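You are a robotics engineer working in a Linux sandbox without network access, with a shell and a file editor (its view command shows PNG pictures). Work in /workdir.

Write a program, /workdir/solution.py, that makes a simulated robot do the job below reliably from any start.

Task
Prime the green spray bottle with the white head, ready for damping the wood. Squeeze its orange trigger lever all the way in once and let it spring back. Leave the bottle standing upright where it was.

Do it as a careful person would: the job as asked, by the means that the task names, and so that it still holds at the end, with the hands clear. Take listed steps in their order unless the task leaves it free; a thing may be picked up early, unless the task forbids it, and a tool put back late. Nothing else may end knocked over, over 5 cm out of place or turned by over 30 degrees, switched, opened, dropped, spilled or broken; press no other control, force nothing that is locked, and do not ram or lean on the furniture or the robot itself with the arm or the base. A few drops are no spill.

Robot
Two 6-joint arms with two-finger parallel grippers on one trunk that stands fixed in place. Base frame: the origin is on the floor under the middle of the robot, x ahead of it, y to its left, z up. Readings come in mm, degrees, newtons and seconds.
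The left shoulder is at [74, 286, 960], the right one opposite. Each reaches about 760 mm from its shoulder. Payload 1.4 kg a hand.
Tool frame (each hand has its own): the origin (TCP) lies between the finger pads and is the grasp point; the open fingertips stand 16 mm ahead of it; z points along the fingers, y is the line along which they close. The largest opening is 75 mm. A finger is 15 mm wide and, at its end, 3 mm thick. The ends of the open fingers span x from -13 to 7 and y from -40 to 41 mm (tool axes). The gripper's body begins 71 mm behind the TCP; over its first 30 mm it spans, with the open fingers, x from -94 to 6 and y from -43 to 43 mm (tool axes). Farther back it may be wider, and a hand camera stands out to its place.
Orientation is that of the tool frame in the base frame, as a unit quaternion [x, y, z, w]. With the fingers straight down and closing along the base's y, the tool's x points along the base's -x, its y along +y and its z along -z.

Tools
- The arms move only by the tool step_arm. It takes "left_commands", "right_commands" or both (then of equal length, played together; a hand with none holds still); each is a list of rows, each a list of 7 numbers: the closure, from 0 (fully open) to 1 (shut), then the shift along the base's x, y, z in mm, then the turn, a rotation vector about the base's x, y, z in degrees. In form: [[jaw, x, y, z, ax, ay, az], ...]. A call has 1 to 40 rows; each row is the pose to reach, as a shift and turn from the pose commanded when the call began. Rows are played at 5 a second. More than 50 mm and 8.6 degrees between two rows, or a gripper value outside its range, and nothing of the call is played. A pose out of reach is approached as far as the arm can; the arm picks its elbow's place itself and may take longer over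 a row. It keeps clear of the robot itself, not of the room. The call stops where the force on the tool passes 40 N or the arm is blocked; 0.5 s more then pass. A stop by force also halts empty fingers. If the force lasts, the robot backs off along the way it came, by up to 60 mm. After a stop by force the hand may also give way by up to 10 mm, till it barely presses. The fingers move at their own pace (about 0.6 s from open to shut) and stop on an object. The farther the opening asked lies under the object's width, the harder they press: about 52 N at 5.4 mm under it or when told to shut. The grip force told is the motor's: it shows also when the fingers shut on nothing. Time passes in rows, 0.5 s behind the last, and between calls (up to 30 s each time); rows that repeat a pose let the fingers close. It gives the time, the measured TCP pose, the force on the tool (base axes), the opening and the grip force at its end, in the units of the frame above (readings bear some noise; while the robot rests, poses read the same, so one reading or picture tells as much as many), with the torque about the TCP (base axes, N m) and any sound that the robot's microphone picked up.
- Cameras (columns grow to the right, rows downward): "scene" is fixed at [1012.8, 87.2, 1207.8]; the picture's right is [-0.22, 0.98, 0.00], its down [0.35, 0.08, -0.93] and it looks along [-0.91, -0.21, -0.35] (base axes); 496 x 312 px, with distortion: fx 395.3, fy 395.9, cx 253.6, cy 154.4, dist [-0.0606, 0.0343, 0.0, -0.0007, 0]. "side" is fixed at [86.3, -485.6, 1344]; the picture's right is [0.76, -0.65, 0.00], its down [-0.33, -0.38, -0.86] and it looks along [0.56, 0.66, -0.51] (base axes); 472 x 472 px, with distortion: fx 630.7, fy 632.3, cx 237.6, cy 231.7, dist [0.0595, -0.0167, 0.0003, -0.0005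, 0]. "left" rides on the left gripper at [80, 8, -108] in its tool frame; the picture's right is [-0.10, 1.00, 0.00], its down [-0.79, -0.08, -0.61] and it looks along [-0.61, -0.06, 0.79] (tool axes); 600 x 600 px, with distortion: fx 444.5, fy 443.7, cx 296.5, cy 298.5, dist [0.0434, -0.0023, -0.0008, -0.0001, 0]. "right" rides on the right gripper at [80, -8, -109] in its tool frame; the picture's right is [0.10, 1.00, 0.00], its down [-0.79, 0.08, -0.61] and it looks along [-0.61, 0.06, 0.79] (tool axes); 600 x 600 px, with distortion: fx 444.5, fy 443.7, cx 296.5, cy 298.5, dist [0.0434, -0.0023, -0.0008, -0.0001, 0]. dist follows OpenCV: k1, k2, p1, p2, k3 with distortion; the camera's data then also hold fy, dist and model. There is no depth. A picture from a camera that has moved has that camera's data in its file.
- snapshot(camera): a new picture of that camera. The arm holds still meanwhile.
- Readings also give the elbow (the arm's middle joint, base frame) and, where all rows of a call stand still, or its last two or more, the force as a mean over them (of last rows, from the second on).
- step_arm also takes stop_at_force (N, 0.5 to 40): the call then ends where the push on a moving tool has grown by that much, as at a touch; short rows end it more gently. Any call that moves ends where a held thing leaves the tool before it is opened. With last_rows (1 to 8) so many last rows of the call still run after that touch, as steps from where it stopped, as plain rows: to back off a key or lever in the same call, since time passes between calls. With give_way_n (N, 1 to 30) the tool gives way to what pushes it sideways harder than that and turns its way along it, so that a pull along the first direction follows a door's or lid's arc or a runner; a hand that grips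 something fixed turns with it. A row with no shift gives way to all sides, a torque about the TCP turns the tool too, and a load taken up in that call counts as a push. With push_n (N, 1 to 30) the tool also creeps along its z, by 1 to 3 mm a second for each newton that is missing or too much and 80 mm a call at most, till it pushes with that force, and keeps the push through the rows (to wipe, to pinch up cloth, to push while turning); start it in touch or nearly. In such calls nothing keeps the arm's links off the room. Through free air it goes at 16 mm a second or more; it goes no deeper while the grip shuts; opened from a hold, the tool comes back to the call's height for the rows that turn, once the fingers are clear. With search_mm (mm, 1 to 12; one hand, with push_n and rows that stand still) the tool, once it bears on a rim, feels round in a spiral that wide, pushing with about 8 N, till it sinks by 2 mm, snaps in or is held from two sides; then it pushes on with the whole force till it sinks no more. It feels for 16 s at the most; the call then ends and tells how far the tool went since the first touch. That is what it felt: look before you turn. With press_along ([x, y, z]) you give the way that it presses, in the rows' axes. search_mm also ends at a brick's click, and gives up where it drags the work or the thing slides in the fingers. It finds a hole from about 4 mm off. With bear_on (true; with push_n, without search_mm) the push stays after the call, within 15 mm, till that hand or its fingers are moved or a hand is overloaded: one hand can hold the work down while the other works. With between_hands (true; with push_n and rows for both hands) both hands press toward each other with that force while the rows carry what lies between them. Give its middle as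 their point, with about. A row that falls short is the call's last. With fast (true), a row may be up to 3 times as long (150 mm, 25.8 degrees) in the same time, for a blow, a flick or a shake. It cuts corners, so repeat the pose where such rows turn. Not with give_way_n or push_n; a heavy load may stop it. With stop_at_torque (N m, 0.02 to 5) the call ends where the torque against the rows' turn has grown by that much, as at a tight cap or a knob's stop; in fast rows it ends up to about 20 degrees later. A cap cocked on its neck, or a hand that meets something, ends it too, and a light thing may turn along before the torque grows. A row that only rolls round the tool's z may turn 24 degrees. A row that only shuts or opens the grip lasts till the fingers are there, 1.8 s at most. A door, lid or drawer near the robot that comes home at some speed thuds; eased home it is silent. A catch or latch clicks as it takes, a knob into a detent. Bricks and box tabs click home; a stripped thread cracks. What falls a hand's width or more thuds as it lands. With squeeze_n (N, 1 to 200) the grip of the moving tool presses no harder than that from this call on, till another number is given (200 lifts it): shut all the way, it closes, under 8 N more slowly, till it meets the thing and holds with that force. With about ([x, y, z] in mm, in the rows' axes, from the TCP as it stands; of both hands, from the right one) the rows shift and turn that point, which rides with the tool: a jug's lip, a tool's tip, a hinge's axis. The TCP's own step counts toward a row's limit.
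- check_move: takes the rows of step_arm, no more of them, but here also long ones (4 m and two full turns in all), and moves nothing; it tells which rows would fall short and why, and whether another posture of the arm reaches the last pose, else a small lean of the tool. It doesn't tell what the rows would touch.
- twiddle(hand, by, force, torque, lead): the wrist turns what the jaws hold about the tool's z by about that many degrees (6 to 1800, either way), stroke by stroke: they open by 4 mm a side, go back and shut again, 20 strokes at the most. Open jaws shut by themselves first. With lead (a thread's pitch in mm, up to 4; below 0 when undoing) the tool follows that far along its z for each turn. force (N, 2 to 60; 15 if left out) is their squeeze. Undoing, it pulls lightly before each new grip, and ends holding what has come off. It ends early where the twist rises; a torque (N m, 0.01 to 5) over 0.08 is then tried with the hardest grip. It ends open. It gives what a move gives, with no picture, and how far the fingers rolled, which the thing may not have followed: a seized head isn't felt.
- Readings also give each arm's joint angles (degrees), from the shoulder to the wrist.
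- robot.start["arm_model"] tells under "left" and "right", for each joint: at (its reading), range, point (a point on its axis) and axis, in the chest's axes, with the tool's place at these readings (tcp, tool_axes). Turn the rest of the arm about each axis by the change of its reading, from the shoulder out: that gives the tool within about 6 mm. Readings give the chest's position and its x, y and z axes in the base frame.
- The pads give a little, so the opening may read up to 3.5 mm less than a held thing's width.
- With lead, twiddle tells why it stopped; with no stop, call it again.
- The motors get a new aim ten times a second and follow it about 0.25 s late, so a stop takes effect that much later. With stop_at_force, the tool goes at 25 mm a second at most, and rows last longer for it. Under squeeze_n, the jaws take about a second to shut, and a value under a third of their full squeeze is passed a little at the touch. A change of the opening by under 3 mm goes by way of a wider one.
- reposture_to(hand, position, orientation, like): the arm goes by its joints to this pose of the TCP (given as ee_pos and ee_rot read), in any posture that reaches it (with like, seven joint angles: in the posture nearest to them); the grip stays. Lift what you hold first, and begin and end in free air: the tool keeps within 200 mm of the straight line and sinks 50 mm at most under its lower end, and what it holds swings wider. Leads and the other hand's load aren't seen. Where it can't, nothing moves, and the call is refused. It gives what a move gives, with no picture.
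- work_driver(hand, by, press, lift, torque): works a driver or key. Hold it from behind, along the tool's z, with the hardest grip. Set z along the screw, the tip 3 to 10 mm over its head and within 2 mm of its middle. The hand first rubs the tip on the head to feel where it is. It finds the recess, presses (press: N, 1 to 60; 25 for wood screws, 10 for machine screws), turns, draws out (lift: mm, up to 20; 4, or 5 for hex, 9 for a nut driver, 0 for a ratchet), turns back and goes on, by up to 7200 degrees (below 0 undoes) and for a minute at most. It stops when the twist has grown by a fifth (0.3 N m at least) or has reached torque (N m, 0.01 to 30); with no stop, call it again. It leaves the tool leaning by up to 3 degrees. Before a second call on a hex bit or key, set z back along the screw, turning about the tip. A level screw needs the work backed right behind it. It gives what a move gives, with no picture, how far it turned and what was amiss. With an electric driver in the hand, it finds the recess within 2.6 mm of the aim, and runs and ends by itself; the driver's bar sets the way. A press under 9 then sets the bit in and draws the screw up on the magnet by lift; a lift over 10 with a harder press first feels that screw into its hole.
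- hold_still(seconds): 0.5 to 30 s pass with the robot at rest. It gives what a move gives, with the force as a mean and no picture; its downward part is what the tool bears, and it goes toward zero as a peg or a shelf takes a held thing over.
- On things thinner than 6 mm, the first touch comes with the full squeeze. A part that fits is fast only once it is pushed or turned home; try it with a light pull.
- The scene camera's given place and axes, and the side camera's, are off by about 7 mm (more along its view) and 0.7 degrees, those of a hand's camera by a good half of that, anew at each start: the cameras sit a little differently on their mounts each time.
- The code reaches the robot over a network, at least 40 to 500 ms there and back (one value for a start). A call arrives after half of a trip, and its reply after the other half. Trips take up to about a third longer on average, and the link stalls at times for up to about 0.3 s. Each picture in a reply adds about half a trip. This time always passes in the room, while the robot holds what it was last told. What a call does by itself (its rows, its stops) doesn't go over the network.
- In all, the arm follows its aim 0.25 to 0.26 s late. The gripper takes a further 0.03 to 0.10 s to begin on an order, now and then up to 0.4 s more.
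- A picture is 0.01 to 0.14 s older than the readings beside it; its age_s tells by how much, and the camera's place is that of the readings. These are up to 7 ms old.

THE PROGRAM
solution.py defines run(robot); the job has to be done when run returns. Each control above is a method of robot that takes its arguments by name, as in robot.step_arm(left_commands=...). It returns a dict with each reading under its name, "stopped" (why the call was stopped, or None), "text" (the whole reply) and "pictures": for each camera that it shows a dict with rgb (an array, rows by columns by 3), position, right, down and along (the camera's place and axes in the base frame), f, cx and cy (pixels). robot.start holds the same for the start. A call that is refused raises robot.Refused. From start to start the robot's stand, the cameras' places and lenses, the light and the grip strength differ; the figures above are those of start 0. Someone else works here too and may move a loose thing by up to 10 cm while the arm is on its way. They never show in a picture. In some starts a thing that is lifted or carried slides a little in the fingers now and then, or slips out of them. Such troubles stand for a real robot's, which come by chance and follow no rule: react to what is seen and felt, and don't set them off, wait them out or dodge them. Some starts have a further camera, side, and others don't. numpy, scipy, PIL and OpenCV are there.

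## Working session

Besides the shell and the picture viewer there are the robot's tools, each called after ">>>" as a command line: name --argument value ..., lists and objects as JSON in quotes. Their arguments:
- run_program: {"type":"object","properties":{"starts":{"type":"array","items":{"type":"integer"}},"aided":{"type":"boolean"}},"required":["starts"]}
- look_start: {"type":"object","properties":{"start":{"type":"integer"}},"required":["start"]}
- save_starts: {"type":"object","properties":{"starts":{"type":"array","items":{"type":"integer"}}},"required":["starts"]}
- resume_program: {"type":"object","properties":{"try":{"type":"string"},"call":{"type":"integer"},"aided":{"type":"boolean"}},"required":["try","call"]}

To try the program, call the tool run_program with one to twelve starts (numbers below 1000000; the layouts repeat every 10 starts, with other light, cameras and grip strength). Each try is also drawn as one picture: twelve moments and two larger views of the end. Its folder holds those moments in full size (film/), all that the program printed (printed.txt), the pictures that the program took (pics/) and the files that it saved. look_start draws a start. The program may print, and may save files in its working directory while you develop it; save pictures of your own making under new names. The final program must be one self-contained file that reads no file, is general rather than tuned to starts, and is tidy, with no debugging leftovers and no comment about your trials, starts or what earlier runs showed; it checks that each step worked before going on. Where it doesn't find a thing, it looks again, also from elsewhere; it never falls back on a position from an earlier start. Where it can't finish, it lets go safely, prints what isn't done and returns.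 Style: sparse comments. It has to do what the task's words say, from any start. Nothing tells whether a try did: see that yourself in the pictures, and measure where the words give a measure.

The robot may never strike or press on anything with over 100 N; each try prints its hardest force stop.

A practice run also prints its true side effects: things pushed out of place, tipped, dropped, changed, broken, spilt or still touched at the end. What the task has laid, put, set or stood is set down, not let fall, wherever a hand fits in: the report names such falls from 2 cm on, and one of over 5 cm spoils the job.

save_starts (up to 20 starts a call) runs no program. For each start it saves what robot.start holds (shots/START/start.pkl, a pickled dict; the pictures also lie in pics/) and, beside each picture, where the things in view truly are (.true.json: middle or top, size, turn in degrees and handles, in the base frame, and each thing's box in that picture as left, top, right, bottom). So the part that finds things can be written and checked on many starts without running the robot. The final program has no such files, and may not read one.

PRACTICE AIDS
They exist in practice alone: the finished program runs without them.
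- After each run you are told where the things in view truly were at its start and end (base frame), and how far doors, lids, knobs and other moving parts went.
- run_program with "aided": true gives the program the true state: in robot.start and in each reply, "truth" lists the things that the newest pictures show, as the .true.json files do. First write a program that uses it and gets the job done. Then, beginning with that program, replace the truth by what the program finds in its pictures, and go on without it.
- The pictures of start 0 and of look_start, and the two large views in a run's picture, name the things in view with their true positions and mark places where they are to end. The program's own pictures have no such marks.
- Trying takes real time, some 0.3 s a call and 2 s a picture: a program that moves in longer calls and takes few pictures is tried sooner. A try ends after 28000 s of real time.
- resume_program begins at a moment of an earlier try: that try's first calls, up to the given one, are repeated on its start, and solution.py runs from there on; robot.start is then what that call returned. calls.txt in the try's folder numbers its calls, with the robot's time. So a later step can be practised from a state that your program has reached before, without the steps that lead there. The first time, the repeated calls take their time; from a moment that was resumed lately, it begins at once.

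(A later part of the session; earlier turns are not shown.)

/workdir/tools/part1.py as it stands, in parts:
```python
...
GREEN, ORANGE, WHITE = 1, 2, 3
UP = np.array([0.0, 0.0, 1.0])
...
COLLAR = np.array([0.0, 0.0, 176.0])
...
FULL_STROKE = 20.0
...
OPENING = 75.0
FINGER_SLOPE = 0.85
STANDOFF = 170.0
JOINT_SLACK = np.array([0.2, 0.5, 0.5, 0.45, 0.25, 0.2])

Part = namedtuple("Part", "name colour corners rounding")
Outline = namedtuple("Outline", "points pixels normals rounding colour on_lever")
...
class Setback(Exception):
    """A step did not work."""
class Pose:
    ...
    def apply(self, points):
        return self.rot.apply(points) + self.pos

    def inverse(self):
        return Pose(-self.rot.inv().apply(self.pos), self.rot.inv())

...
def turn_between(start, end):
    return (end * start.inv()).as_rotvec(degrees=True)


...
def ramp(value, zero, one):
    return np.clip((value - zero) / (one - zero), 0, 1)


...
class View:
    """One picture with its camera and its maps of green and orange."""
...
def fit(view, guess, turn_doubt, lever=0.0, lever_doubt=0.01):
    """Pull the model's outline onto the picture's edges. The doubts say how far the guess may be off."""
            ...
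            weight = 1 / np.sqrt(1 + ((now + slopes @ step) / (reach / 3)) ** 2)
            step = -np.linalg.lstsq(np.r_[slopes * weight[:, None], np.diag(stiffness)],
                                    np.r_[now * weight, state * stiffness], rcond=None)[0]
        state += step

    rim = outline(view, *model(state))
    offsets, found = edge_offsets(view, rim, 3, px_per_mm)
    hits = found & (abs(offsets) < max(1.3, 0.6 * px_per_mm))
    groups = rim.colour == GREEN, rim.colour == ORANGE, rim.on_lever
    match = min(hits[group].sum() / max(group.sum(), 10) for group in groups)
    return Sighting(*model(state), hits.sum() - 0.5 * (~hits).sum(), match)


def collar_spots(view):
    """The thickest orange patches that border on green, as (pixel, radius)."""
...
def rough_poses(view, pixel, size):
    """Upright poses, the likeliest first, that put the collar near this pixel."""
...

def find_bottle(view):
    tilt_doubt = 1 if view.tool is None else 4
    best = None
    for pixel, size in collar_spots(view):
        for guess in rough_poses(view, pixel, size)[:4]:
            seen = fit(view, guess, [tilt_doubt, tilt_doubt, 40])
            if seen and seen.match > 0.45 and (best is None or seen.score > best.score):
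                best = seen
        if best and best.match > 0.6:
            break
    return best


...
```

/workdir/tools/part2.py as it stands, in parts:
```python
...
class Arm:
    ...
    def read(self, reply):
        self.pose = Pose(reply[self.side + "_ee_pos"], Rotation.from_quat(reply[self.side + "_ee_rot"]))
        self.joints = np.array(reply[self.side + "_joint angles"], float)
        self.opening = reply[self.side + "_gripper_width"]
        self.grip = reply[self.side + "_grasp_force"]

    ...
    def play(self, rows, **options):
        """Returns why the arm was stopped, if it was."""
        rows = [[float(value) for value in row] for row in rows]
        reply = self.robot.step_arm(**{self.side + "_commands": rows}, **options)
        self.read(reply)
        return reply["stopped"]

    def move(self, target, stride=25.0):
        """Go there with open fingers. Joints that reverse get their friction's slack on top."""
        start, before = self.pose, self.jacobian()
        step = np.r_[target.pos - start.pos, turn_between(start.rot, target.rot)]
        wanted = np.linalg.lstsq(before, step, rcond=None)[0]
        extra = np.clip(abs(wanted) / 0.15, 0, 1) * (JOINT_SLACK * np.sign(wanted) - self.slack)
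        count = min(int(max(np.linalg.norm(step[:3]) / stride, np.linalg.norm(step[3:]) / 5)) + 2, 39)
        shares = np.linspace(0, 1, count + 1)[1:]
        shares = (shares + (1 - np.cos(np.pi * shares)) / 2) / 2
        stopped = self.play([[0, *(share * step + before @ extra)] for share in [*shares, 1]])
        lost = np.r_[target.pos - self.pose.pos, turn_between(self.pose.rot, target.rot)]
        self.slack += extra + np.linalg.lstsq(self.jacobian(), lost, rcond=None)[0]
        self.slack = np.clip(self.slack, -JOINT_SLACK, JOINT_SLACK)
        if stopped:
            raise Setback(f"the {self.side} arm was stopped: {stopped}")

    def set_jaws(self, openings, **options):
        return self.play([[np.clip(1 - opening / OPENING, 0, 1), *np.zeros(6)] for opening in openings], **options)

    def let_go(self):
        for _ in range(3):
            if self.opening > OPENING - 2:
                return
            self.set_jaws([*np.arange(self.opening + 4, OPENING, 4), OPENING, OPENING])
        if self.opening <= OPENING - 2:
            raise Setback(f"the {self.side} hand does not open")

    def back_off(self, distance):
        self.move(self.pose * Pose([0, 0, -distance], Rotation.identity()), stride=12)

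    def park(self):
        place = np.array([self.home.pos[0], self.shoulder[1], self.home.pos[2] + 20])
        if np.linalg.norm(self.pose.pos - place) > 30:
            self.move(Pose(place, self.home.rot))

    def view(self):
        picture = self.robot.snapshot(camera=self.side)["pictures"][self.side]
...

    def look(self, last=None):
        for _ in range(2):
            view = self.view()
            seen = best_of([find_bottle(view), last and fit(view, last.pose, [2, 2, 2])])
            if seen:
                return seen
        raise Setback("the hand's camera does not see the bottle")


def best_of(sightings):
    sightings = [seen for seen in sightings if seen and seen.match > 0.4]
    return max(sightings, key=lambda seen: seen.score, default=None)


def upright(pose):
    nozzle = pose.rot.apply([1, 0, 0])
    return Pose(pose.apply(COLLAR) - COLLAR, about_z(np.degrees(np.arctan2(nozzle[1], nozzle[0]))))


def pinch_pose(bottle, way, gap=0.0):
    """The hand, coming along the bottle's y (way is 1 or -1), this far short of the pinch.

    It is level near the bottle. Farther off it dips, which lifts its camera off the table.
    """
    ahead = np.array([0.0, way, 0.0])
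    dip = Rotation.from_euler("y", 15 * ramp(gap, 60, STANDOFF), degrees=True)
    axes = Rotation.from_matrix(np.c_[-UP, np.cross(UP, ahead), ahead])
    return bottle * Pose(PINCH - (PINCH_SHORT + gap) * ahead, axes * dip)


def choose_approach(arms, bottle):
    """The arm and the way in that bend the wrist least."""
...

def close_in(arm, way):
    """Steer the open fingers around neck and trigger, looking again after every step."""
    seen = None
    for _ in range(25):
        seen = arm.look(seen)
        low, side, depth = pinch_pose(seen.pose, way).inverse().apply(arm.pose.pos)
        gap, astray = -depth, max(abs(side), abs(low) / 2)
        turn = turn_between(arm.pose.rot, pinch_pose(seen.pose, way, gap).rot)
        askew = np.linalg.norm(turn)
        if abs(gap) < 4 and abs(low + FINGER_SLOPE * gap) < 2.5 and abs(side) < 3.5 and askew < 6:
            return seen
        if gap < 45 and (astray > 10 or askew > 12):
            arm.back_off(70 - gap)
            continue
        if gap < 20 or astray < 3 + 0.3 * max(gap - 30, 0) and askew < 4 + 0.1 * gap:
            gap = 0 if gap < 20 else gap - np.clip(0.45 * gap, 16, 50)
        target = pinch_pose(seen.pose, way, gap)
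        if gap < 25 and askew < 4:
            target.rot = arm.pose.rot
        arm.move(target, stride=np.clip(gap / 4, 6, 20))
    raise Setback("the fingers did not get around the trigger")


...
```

```bash
cd /workdir && python - <<'E'
s=open('tools/part1.py').read()
s=s.replace('''    groups = rim.colour == GREEN, rim.colour == ORANGE, rim.on_lever
''','''    groups = [rim.colour == GREEN, rim.colour == ORANGE]
    if view.tool is not None:
        groups.append(rim.on_lever)
''')
s=s.replace('''FINGER_SLOPE = 0.85
STANDOFF = 170.0
''','''FINGER_SLOPE = 0.85
PINCHED_OPENING = (42.0, 56.0)
STANDOFF = 170.0
''')
s=s.replace('''def find_bottle(view):
    tilt_doubt = 1 if view.tool is None else 4
    best = None
    for pixel, size in collar_spots(view):
        for guess in rough_poses(view, pixel, size)[:4]:
            seen = fit(view, guess, [tilt_doubt, tilt_doubt, 40])
            if seen and seen.match > 0.45 and (best is None or seen.score > best.score):
                best = seen
''','''def best_of(sightings):
    sightings = [seen for seen in sightings if seen and seen.match > 0.45]
    return max(sightings, key=lambda seen: seen.score, default=None)


def find_bottle(view):
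    """The standing bottle, or None."""
    tilt_doubt = 1 if view.tool is None else 4
    best = None
    for pixel, size in collar_spots(view):
        for guess in rough_poses(view, pixel, size)[:4]:
            best = best_of([best, fit(view, guess, [tilt_doubt, tilt_doubt, 40])])
''')
open('tools/part1.py','w').write(s)

s=open('tools/part2.py').read()
a=s.index('    def move(');b=s.index('    def set_jaws(')
s=s[:a]+'''    def move(self, target, stride=25.0):
        """Go there with open fingers. Joints that reverse get their friction's slack on top."""
        jacobian, joints = self.jacobian(), self.joints
        step = np.r_[target.pos - self.pose.pos, turn_between(self.pose.rot, target.rot)]
        wanted = np.linalg.lstsq(jacobian, step, rcond=None)[0]
        extra = ramp(abs(wanted), 0, 0.15) * (JOINT_SLACK * np.sign(wanted) - self.slack)
        count = min(int(max(np.linalg.norm(step[:3]) / stride, np.linalg.norm(step[3:]) / 5)) + 2, 39)
        shares = np.linspace(0, 1, count + 1)[1:]
        shares = (shares + (1 - np.cos(np.pi * shares)) / 2) / 2
        stopped = self.play([[0, *(share * step + jacobian @ extra)] for share in [*shares, 1]])
        moved = (self.joints - joints)[self.driven]
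        held_back = np.clip(self.slack + wanted + extra - moved, -JOINT_SLACK, JOINT_SLACK)
        self.slack = np.where(abs(moved) > 0.25, JOINT_SLACK * np.sign(moved), held_back)
        if stopped:
            raise Setback(f"the {self.side} arm was stopped: {stopped}")

'''+s[b:]
a=s.index('    def let_go(');b=s.index('    def park(')
s=s[:a]+'''    def let_go(self):
        for _ in range(3):
            if self.opening < OPENING - 3:
                self.set_jaws([*np.arange(self.opening + 4, OPENING - 3, 4), OPENING, OPENING, OPENING])
        if self.opening < OPENING - 3:
            raise Setback(f"the {self.side} hand does not open")

    def back_off(self, distance):
        self.move(self.pose * Pose([0, 0, -distance], Rotation.identity()), stride=12)

    def withdraw(self):
        """Let go, and draw a reaching hand straight back."""
        self.let_go()
        if self.pose.rot.apply(UP)[2] > -0.5:
            self.back_off(np.clip(self.pose.pos[0] - self.home.pos[0] - 40, 60, 130))

'''+s[b:]
a=s.index('    def look(');b=s.index('def pinch_pose(')
s=s[:a]+'''    def look(self, last=None):
        for _ in range(2):
            view = self.view()
            seen = best_of([find_bottle(view), last and fit(view, last.pose, [2, 2, 2])])
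            if seen:
                return seen
        raise Setback("the hand's camera does not see the bottle standing")

    def lever_angle(self, bottle):
        """How far the trigger is pulled, or None if the picture does not tell."""
        view = self.view()
        seen = best_of(fit(view, bottle, [1, 1, 1], guess, 15) for guess in np.linspace(0, FULL_STROKE, 3))
        return seen and seen.lever


def levelled(pose):
    """The bottle without its lean toward the hand, which a side view hardly tells."""
    nozzle = pose.rot.apply([1, 0, 0])
    across = np.cross(UP, nozzle) / np.linalg.norm(nozzle[:2])
    rot = Rotation.from_matrix(np.c_[nozzle, across, np.cross(nozzle, across)])
    return Pose(pose.apply(COLLAR) - rot.apply(COLLAR), rot)


'''+s[b:]
a=s.index('def close_in(')
s=s[:a]+'''# ---------------------------------------------------------------- the job

def survey(robot, arms):
    """The bottle's rough pose, from the fixed cameras or else from the hands' cameras."""
    for camera in ("scene", "side"):
        if camera in robot.start["pictures"]:
            seen = find_bottle(View(robot.snapshot(camera=camera)["pictures"][camera]))
            if seen:
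                return seen.pose
    for arm in arms:
        arm.park()
    for arm in arms:
        for share in (0.2, 0.8):
            place = [arm.home.pos[0] + 20, share * arm.shoulder[1], arm.home.pos[2] + 60]
            arm.move(Pose(place, Rotation.from_euler("y", -40, degrees=True) * arm.home.rot))
            seen = find_bottle(arm.view())
            if seen:
                return seen.pose
        arm.park()
    raise Setback("no camera sees the bottle standing")


def close_in(arm):
    """Steer the open fingers around neck and trigger, looking again after every step."""
    seen = None
    for _ in range(20):
        seen = arm.look(seen)
        bottle = levelled(seen.pose)
        way = np.sign(bottle.rot.apply([0, 1, 0]) @ arm.pose.rot.apply(UP))
        low, side, depth = pinch_pose(bottle, way).inverse().apply(arm.pose.pos)
        gap, astray = -depth, max(abs(side), abs(low) / 2)
        askew = np.linalg.norm(turn_between(arm.pose.rot, pinch_pose(bottle, way, gap).rot))
        # Going deeper lifts the fingers' sloping upper edge on the trigger just as rising does.
        edge_height = -low - FINGER_SLOPE * gap
        if -9 < gap < 5 and -2.5 < edge_height < 3 and abs(side) < 3.5 and askew < 6:
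            return seen.pose
        if askew > 45 or gap < -20:
            raise Setback("the bottle stands differently now")
        if gap < 45 and (astray > 10 or askew > 12):
            arm.back_off(70 - gap)
            continue
        if gap < 20:
            low = np.clip(low, -2, 4)
            target = pinch_pose(bottle, way, -low / FINGER_SLOPE) * Pose([low, 0, 0], Rotation.identity())
        else:
            if astray < 3 + 0.3 * max(gap - 30, 0) and askew < 4 + 0.1 * gap:
                gap -= np.clip(0.45 * gap, 16, 50)
            target = pinch_pose(bottle, way, gap)
        if gap < 25 and askew < 4:
            target.rot = arm.pose.rot
        arm.move(target, stride=np.clip(gap / 4, 6, 20))
    raise Setback("the fingers did not get around the trigger")


def squeeze(arm, bottle):
    """One stroke; if the trigger is not seen at its stop, the same stroke goes on harder."""
    narrowest, widest = PINCHED_OPENING
    arm.set_jaws([*np.arange(OPENING - 5, narrowest, -4), 0, 0, 0], squeeze_n=22)
    if arm.opening > narrowest:
        angle = arm.lever_angle(bottle)
        if angle is None or angle < FULL_STROKE - 1 or arm.grip < 12:
            arm.set_jaws([0, 0, 0, 0], squeeze_n=40)
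            angle = arm.lever_angle(bottle)
        pulled = FULL_STROKE - 4 < angle if angle is not None else narrowest < arm.opening < widest
        if pulled and arm.grip > 12:
            return
    raise Setback(f"the trigger did not go all the way in (opening {arm.opening:.0f} mm)")


def finish(arm, bottle):
    """Let the trigger go, get clear, and see that all is as it was."""
    arm.let_go()
    angle = arm.lever_angle(bottle)
    arm.withdraw()
    seen = arm.look()
    if angle is None or angle > 4:
        angle = arm.lever_angle(seen.pose)
    if angle is None or angle > 4:
        raise Setback("the trigger is not seen to have sprung back")
    if np.linalg.norm(seen.pose.apply(COLLAR) - bottle.apply(COLLAR)) > 40:
        raise Setback("the bottle has shifted")


def run(robot):
    arms = [Arm(robot, "left"), Arm(robot, "right")]
    failures = (Setback, robot.Refused)
    for _ in range(ATTEMPTS):
        arm = None
        try:
            bottle = levelled(survey(robot, arms))
            arm, way = choose_approach(arms, bottle)
            for other in arms:
                if other is not arm:
                    other.park()
            arm.move(pinch_pose(bottle, way, STANDOFF))
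            bottle = close_in(arm)
            squeeze(arm, bottle)
            break
        except failures as failure:
            print(f"Setback: {failure}.")
        try:
            if arm:
                arm.withdraw()
                arm.park()
        except failures as failure:
            print(f"Not done: the bottle is not primed, and {failure}.")
            return
    else:
        print("Not done: the bottle is not primed.")
        return
    try:
        finish(arm, bottle)
        print("Done: the trigger went all the way in once and sprang back; the bottle stands.")
    except failures as failure:
        print(f"The trigger was squeezed once, but {failure}.")
'''
open('tools/part2.py','w').write(s)
s=open('tools/part1.py').read()
s=s.replace("JOINT_SLACK = np.array([0.2, 0.5, 0.5, 0.45, 0.25, 0.2])\n","JOINT_SLACK = np.array([0.2, 0.5, 0.5, 0.45, 0.25, 0.2])\nATTEMPTS = 4\n")
open('tools/part1.py','w').write(s)
E
cat > tools/dev.py <<'E'


import json
np.set_printoptions(precision=1, suppress=True, linewidth=200)
_look, _play, _move, _view, _lever, _ls = Arm.look, Arm.play, Arm.move, Arm.view, Arm.lever_angle, least_squares
_log, _ops = open('log.txt', 'w'), []
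def _p(*a): print(*a, file=_log, flush=True)
def least_squares(*a, **k):
    r = _ls(*a, **k); _p('mount', r.x, round(r.cost, 1)); return r
def _dview(self):
    _ops.append((self.side, self.opening)); json.dump(_ops, open('openings.json', 'w')); return _view(self)
def _dlook(self, *a, **k):
    s = _look(self, *a, **k)
    way = 1 if (s.pose.rot.inv() * self.pose.rot).apply(UP)[1] > 0 else -1
    g = pinch_pose(levelled(s.pose), way)
    low, side, depth = g.inverse().apply(self.pose.pos)
    _p(f'look gap {-depth:.1f} up {-low:.1f} side {side:.1f} edge {-low + .85 * depth:.1f} askew {turn_between(g.rot, self.pose.rot)} match {s.match:.2f}', s.pose.apply(COLLAR), s.pose.rot.as_euler('zyx', degrees=True))
    return s
def _dplay(self, rows, **k):
    r = _play(self, rows, **k)
    if r or rows[-1][0] or not np.any(rows[-1][1:]): _p('   jaws', self.pose.pos, self.opening, self.grip, r)
    return r
def _dmove(self, t, *a, **k):
    try: _move(self, t, *a, **k)
    finally: _p('   move', self.side, self.pose.pos, 'err', self.pose.pos - t.pos, turn_between(t.rot, self.pose.rot), self.joints)
def _dlever(self, b):
    a = _lever(self, b); _p('lever', a if a is None else round(a, 1)); return a
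Arm.look, Arm.play, Arm.move, Arm.view, Arm.lever_angle = _dlook, _dplay, _dmove, _dview, _dlever
E
cat tools/part1.py tools/part2.py tools/dev.py > solution.py; python -m pyflakes solution.py 2>&1 | head
```

```text
python3.13: No module named pyflakes
```

>>> run_program --starts '[6,7,8,9,10,11,12,13]'

```text
start 6: the program ran to its end; ended at 53 s after 20 calls; force stops 0; side effects: none; picture: runs/009_start6/film.png
truly, at the start (base frame, mm): water spray bottle trigger middle [565.0, -61.0, 980.0], turned to -0.0 degrees (shut 0.0, open 20.0); water spray bottle middle [565.0, -92.0, 912.0], turned -90.0 degrees
truly, at the end (base frame, mm): water spray bottle trigger middle [565.0, -60.0, 980.0], turned to -0.0 degrees (shut 0.0, open 20.0); water spray bottle middle [565.0, -91.0, 912.0], turned -90.0 degrees; left long clamp screw handle middle [801.0, 132.0, 852.0], turned to 0.0 degrees (shut -3888.0, open 216.0)
truly, parts that move: water spray bottle trigger turns from 0 (shut) to 20 (open) degrees: -0 at the start, -0 to 20 on the way, -0 at the end; right long clamp screw handle turns from -3024 (shut) to 1080 (open) degrees: -0 at the start, -0 to -0 on the way, -0 at the end; left long clamp screw handle turns from -3888 (shut) to 216 (open) degrees: 0 at the start, 0 to 0 on the way, 0 at the end; right long clamp clutch tab turns from 0 (shut) to 9 (open) degrees: -0 at the start, -0 to -0 on the way, -0 at the end; right long clamp sliding jaw slides from 68 (shut) to 1000 (open) mm: 871.4 at the start, 871.4 to 871.4 on the way, 871.4 at the end; left long clamp clutch tab turns from 0 (shut) to 9 (open) degrees: -0 at the start, -0 to -0 on the way, -0 at the end; left long clamp sliding jaw slides from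 68 (shut) to 1000 (open) mm: 876.5 at the start, 876.5 to 876.5 on the way, 876.5 at the end; left long clamp swivel pad slides from -27 (shut) to 2 (open) mm: 0 at the start, 0 to 0 on the way, 0 at the end
Done: the trigger went all the way in once and sprang back; the bottle stands.

start 7: the program ran to its end; ended at 50 s after 20 calls; force stops 0; side effects: none; picture: runs/009_start7/film.png
truly, at the start (base frame, mm): water spray bottle trigger middle [665.0, -11.0, 980.0], turned to -0.0 degrees (shut 0.0, open 20.0); water spray bottle middle [665.0, -42.0, 912.0], turned -90.0 degrees
truly, at the end (base frame, mm): water spray bottle trigger middle [669.0, -8.0, 980.0], turned to -0.0 degrees (shut 0.0, open 20.0); water spray bottle middle [667.0, -39.0, 912.0], turned -94.0 degrees; right long clamp screw handle middle [906.0, -127.0, 852.0], turned to -0.0 degrees (shut -3024.0, open 1080.0); left long clamp screw handle middle [901.0, 182.0, 852.0], turned to 0.0 degrees (shut -3888.0, open 216.0); pine scrap middle [840.0, -330.0, 809.0], turned -20.0 degrees
truly, parts that move: water spray bottle trigger turns from 0 (shut) to 20 (open) degrees: -0 at the start, -0 to 20 on the way, -0 at the end; right long clamp screw handle turns from -3024 (shut) to 1080 (open) degrees: -0 at the start, -0 to -0 on the way, -0 at the end; left long clamp screw handle turns from -3888 (shut) to 216 (open) degrees: 0 at the start, 0 to 0 on the way, 0 at the end; right long clamp clutch tab turns from 0 (shut) to 9 (open) degrees: -0 at the start, -0 to -0 on the way, -0 at the end; right long clamp sliding jaw slides from 68 (shut) to 1000 (open) mm: 871.4 at the start, 871.4 to 871.4 on the way, 871.4 at the end; left long clamp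 clutch tab turns from 0 (shut) to 9 (open) degrees: -0 at the start, -0 to -0 on the way, -0 at the end; left long clamp sliding jaw slides from 68 (shut) to 1000 (open) mm: 876.5 at the start, 876.5 to 876.5 on the way, 876.5 at the end; left long clamp swivel pad slides from -27 (shut) to 2 (open) mm: 0 at the start, 0 to 0 on the way, 0 at the end
Done: the trigger went all the way in once and sprang back; the bottle stands.

start 8: the program ran to its end; ended at 50 s after 20 calls; force stops 0; side effects: none; picture: runs/009_start8/film.png
truly, at the start (base frame, mm): water spray bottle trigger middle [565.0, -11.0, 980.0], turned to -0.0 degrees (shut 0.0, open 20.0); water spray bottle middle [565.0, -42.0, 912.0], turned -90.0 degrees
truly, at the end (base frame, mm): water spray bottle trigger middle [566.0, -10.0, 980.0], turned to -0.0 degrees (shut 0.0, open 20.0); water spray bottle middle [566.0, -40.0, 912.0], turned -91.0 degrees; right long clamp screw handle middle [806.0, -127.0, 852.0], turned to -0.0 degrees (shut -3024.0, open 1080.0)
truly, parts that move: water spray bottle trigger turns from 0 (shut) to 20 (open) degrees: -0 at the start, -0 to 20 on the way, -0 at the end; right long clamp screw handle turns from -3024 (shut) to 1080 (open) degrees: -0 at the start, -0 to -0 on the way, -0 at the end; left long clamp screw handle turns from -3888 (shut) to 216 (open) degrees: 0 at the start, 0 to 0 on the way, 0 at the end; right long clamp clutch tab turns from 0 (shut) to 9 (open) degrees: -0 at the start, -0 to -0 on the way, -0 at the end; right long clamp sliding jaw slides from 68 (shut) to 1000 (open) mm: 871.4 at the start, 871.4 to 871.4 on the way, 871.4 at the end
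Done: the trigger went all the way in once and sprang back; the bottle stands.

start 9: the program ran to its end; ended at 54 s after 22 calls; force stops 0; side effects: none; picture: runs/009_start9/film.png
truly, at the start (base frame, mm): water spray bottle trigger middle [665.0, -11.0, 980.0], turned to -0.0 degrees (shut 0.0, open 20.0); water spray bottle middle [665.0, -42.0, 912.0], turned -90.0 degrees
truly, at the end (base frame, mm): water spray bottle trigger middle [663.0, -8.0, 980.0], turned to -0.0 degrees (shut 0.0, open 20.0); water spray bottle middle [664.0, -39.0, 912.0], turned -89.0 degrees; right long clamp screw handle middle [906.0, -127.0, 852.0], turned to -0.0 degrees (shut -3024.0, open 1080.0); left long clamp screw handle middle [901.0, 182.0, 852.0], turned to 0.0 degrees (shut -3888.0, open 216.0); pine scrap middle [840.0, -330.0, 809.0], turned -20.0 degrees
truly, parts that move: water spray bottle trigger turns from 0 (shut) to 20 (open) degrees: -0 at the start, -0 to 20 on the way, -0 at the end; right long clamp screw handle turns from -3024 (shut) to 1080 (open) degrees: -0 at the start, -0 to -0 on the way, -0 at the end; left long clamp screw handle turns from -3888 (shut) to 216 (open) degrees: 0 at the start, 0 to 0 on the way, 0 at the end; right long clamp clutch tab turns from 0 (shut) to 9 (open) degrees: -0 at the start, -0 to -0 on the way, -0 at the end; right long clamp sliding jaw slides from 68 (shut) to 1000 (open) mm: 871.4 at the start, 871.4 to 871.4 on the way, 871.4 at the end; left long clamp clutch tab turns from 0 (shut) to 9 (open) degrees: -0 at the start, -0 to -0 on the way, -0 at the end; left long clamp sliding jaw slides from 68 (shut) to 1000 (open) mm: 876.5 at the start, 876.5 to 876.5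 on the way, 876.5 at the end; left long clamp swivel pad slides from -27 (shut) to 2 (open) mm: 0 at the start, 0 to 0 on the way, 0 at the end
Done: the trigger went all the way in once and sprang back; the bottle stands.

start 10: the program ran to its end; ended at 50 s after 22 calls; force stops 0; side effects: none; picture: runs/009_start10/film.png
truly, at the start (base frame, mm): water spray bottle trigger middle [565.0, -61.0, 980.0], turned to -0.0 degrees (shut 0.0, open 20.0); water spray bottle middle [565.0, -92.0, 912.0], turned -90.0 degrees
truly, at the end (base frame, mm): water spray bottle trigger middle [566.0, -56.0, 980.0], turned to -0.0 degrees (shut 0.0, open 20.0); water spray bottle middle [565.0, -87.0, 912.0], turned -92.0 degrees; pine scrap middle [740.0, -380.0, 809.0], turned -20.0 degrees
truly, parts that move: water spray bottle trigger turns from 0 (shut) to 20 (open) degrees: -0 at the start, -0 to 20 on the way, -0 at the end; right long clamp screw handle turns from -3024 (shut) to 1080 (open) degrees: -0 at the start, -0 to -0 on the way, -0 at the end; left long clamp screw handle turns from -3888 (shut) to 216 (open) degrees: 0 at the start, 0 to 0 on the way, 0 at the end; right long clamp clutch tab turns from 0 (shut) to 9 (open) degrees: -0 at the start, -0 to -0 on the way, -0 at the end; right long clamp sliding jaw slides from 68 (shut) to 1000 (open) mm: 871.4 at the start, 871.4 to 871.4 on the way, 871.4 at the end
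Done: the trigger went all the way in once and sprang back; the bottle stands.

start 11: the program ran to its end; ended at 55 s after 22 calls; force stops 0; side effects: none; picture: runs/009_start11/film.png
truly, at the start (base frame, mm): water spray bottle trigger middle [665.0, -11.0, 980.0], turned to -0.0 degrees (shut 0.0, open 20.0); water spray bottle middle [665.0, -42.0, 912.0], turned -90.0 degrees
truly, at the end (base frame, mm): water spray bottle trigger middle [666.0, -9.0, 980.0], turned to -0.0 degrees (shut 0.0, open 20.0); water spray bottle middle [666.0, -40.0, 912.0], turned -91.0 degrees; right long clamp screw handle middle [906.0, -127.0, 852.0], turned to -0.0 degrees (shut -3024.0, open 1080.0); left long clamp screw handle middle [901.0, 182.0, 852.0], turned to 0.0 degrees (shut -3888.0, open 216.0); pine scrap middle [840.0, -330.0, 809.0], turned -20.0 degrees; right long clamp clutch tab middle [950.0, -177.0, 853.0], turned to -0.0 degrees (shut 0.0, open 9.0)
truly, parts that move: water spray bottle trigger turns from 0 (shut) to 20 (open) degrees: -0 at the start, -0 to 20 on the way, -0 at the end; right long clamp screw handle turns from -3024 (shut) to 1080 (open) degrees: -0 at the start, -0 to -0 on the way, -0 at the end; left long clamp screw handle turns from -3888 (shut) to 216 (open) degrees: 0 at the start, 0 to 0 on the way, 0 at the end; right long clamp clutch tab turns from 0 (shut) to 9 (open) degrees: -0 at the start, -0 to -0 on the way, -0 at the end; right long clamp sliding jaw slides from 68 (shut) to 1000 (open) mm: 871.4 at the start, 871.4 to 871.4 on the way, 871.4 at the end; left long clamp sliding jaw slides from 68 (shut) to 1000 (open) mm: 876.5 at the start, 876.5 to 876.5 on the way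, 876.5 at the end; left long clamp swivel pad slides from -27 (shut) to 2 (open) mm: 0 at the start, 0 to 0 on the way, 0 at the end; near cross clamp sliding jaw slides from 68 (shut) to 1000 (open) mm: 458.2 at the start, 458.2 to 458.2 on the way, 458.2 at the end
Done: the trigger went all the way in once and sprang back; the bottle stands.

start 12: the program ran to its end; ended at 49 s after 22 calls; force stops 0; side effects: none; picture: runs/009_start12/film.png
truly, at the start (base frame, mm): water spray bottle trigger middle [565.0, -11.0, 980.0], turned to -0.0 degrees (shut 0.0, open 20.0); water spray bottle middle [565.0, -42.0, 912.0], turned -90.0 degrees
truly, at the end (base frame, mm): water spray bottle trigger middle [565.0, -9.0, 980.0], turned to -0.0 degrees (shut 0.0, open 20.0); water spray bottle middle [565.0, -40.0, 912.0], turned -91.0 degrees; right long clamp screw handle middle [806.0, -127.0, 852.0], turned to -0.0 degrees (shut -3024.0, open 1080.0); left long clamp screw handle middle [801.0, 182.0, 852.0], turned to 0.0 degrees (shut -3888.0, open 216.0); right long clamp clutch tab middle [850.0, -177.0, 853.0], turned to -0.0 degrees (shut 0.0, open 9.0)
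truly, parts that move: water spray bottle trigger turns from 0 (shut) to 20 (open) degrees: -0 at the start, -0 to 20 on the way, -0 at the end; right long clamp screw handle turns from -3024 (shut) to 1080 (open) degrees: -0 at the start, -0 to -0 on the way, -0 at the end; left long clamp screw handle turns from -3888 (shut) to 216 (open) degrees: 0 at the start, 0 to 0 on the way, 0 at the end; right long clamp clutch tab turns from 0 (shut) to 9 (open) degrees: -0 at the start, -0 to -0 on the way, -0 at the end; right long clamp sliding jaw slides from 68 (shut) to 1000 (open) mm: 871.4 at the start, 871.4 to 871.4 on the way, 871.4 at the end; right long clamp swivel pad slides from -21 (shut) to 8 (open) mm: -0 at the start, -0 to -0 on the way, -0 at the end; left long clamp sliding jaw slides from 68 (shut) to 1000 (open) mm: 876.5 at the start, 876.5 to 876.5 on the way, 876.5 at the end; left long clamp swivel pad slides from -27 (shut) to 2 (open) mm: 0 at the start, 0 to 0 on the way, 0 at the end
Done: the trigger went all the way in once and sprang back; the bottle stands.

start 13: the program ran to its end; ended at 48 s after 22 calls; force stops 0; side effects: none; picture: runs/009_start13/film.png
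truly, at the start (base frame, mm): water spray bottle trigger middle [565.0, -61.0, 980.0], turned to -0.0 degrees (shut 0.0, open 20.0); water spray bottle middle [565.0, -92.0, 912.0], turned -90.0 degrees
truly, at the end (base frame, mm): water spray bottle trigger middle [565.0, -60.0, 980.0], turned to -0.0 degrees (shut 0.0, open 20.0); water spray bottle middle [565.0, -91.0, 912.0], turned -90.0 degrees; right long clamp screw handle middle [806.0, -177.0, 852.0], turned to -0.0 degrees (shut -3024.0, open 1080.0); pine scrap middle [740.0, -380.0, 809.0], turned -20.0 degrees; right long clamp clutch tab middle [850.0, -227.0, 853.0], turned to -0.0 degrees (shut 0.0, open 9.0)
truly, parts that move: water spray bottle trigger turns from 0 (shut) to 20 (open) degrees: -0 at the start, -0 to 20 on the way, -0 at the end; right long clamp screw handle turns from -3024 (shut) to 1080 (open) degrees: -0 at the start, -0 to -0 on the way, -0 at the end; left long clamp screw handle turns from -3888 (shut) to 216 (open) degrees: 0 at the start, 0 to 0 on the way, 0 at the end; right long clamp clutch tab turns from 0 (shut) to 9 (open) degrees: -0 at the start, -0 to -0 on the way, -0 at the end; right long clamp sliding jaw slides from 68 (shut) to 1000 (open) mm: 871.4 at the start, 871.4 to 871.4 on the way, 871.4 at the end; right long clamp swivel pad slides from -21 (shut) to 8 (open) mm: -0 at the start, -0 to -0 on the way, -0 at the end; near cross clamp sliding jaw slides from 68 (shut) to 1000 (open) mm: 458.2 at the start, 458.2 to 458.2 on the way, 458.2 at the end
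Done: the trigger went all the way in once and sprang back; the bottle stands.
```

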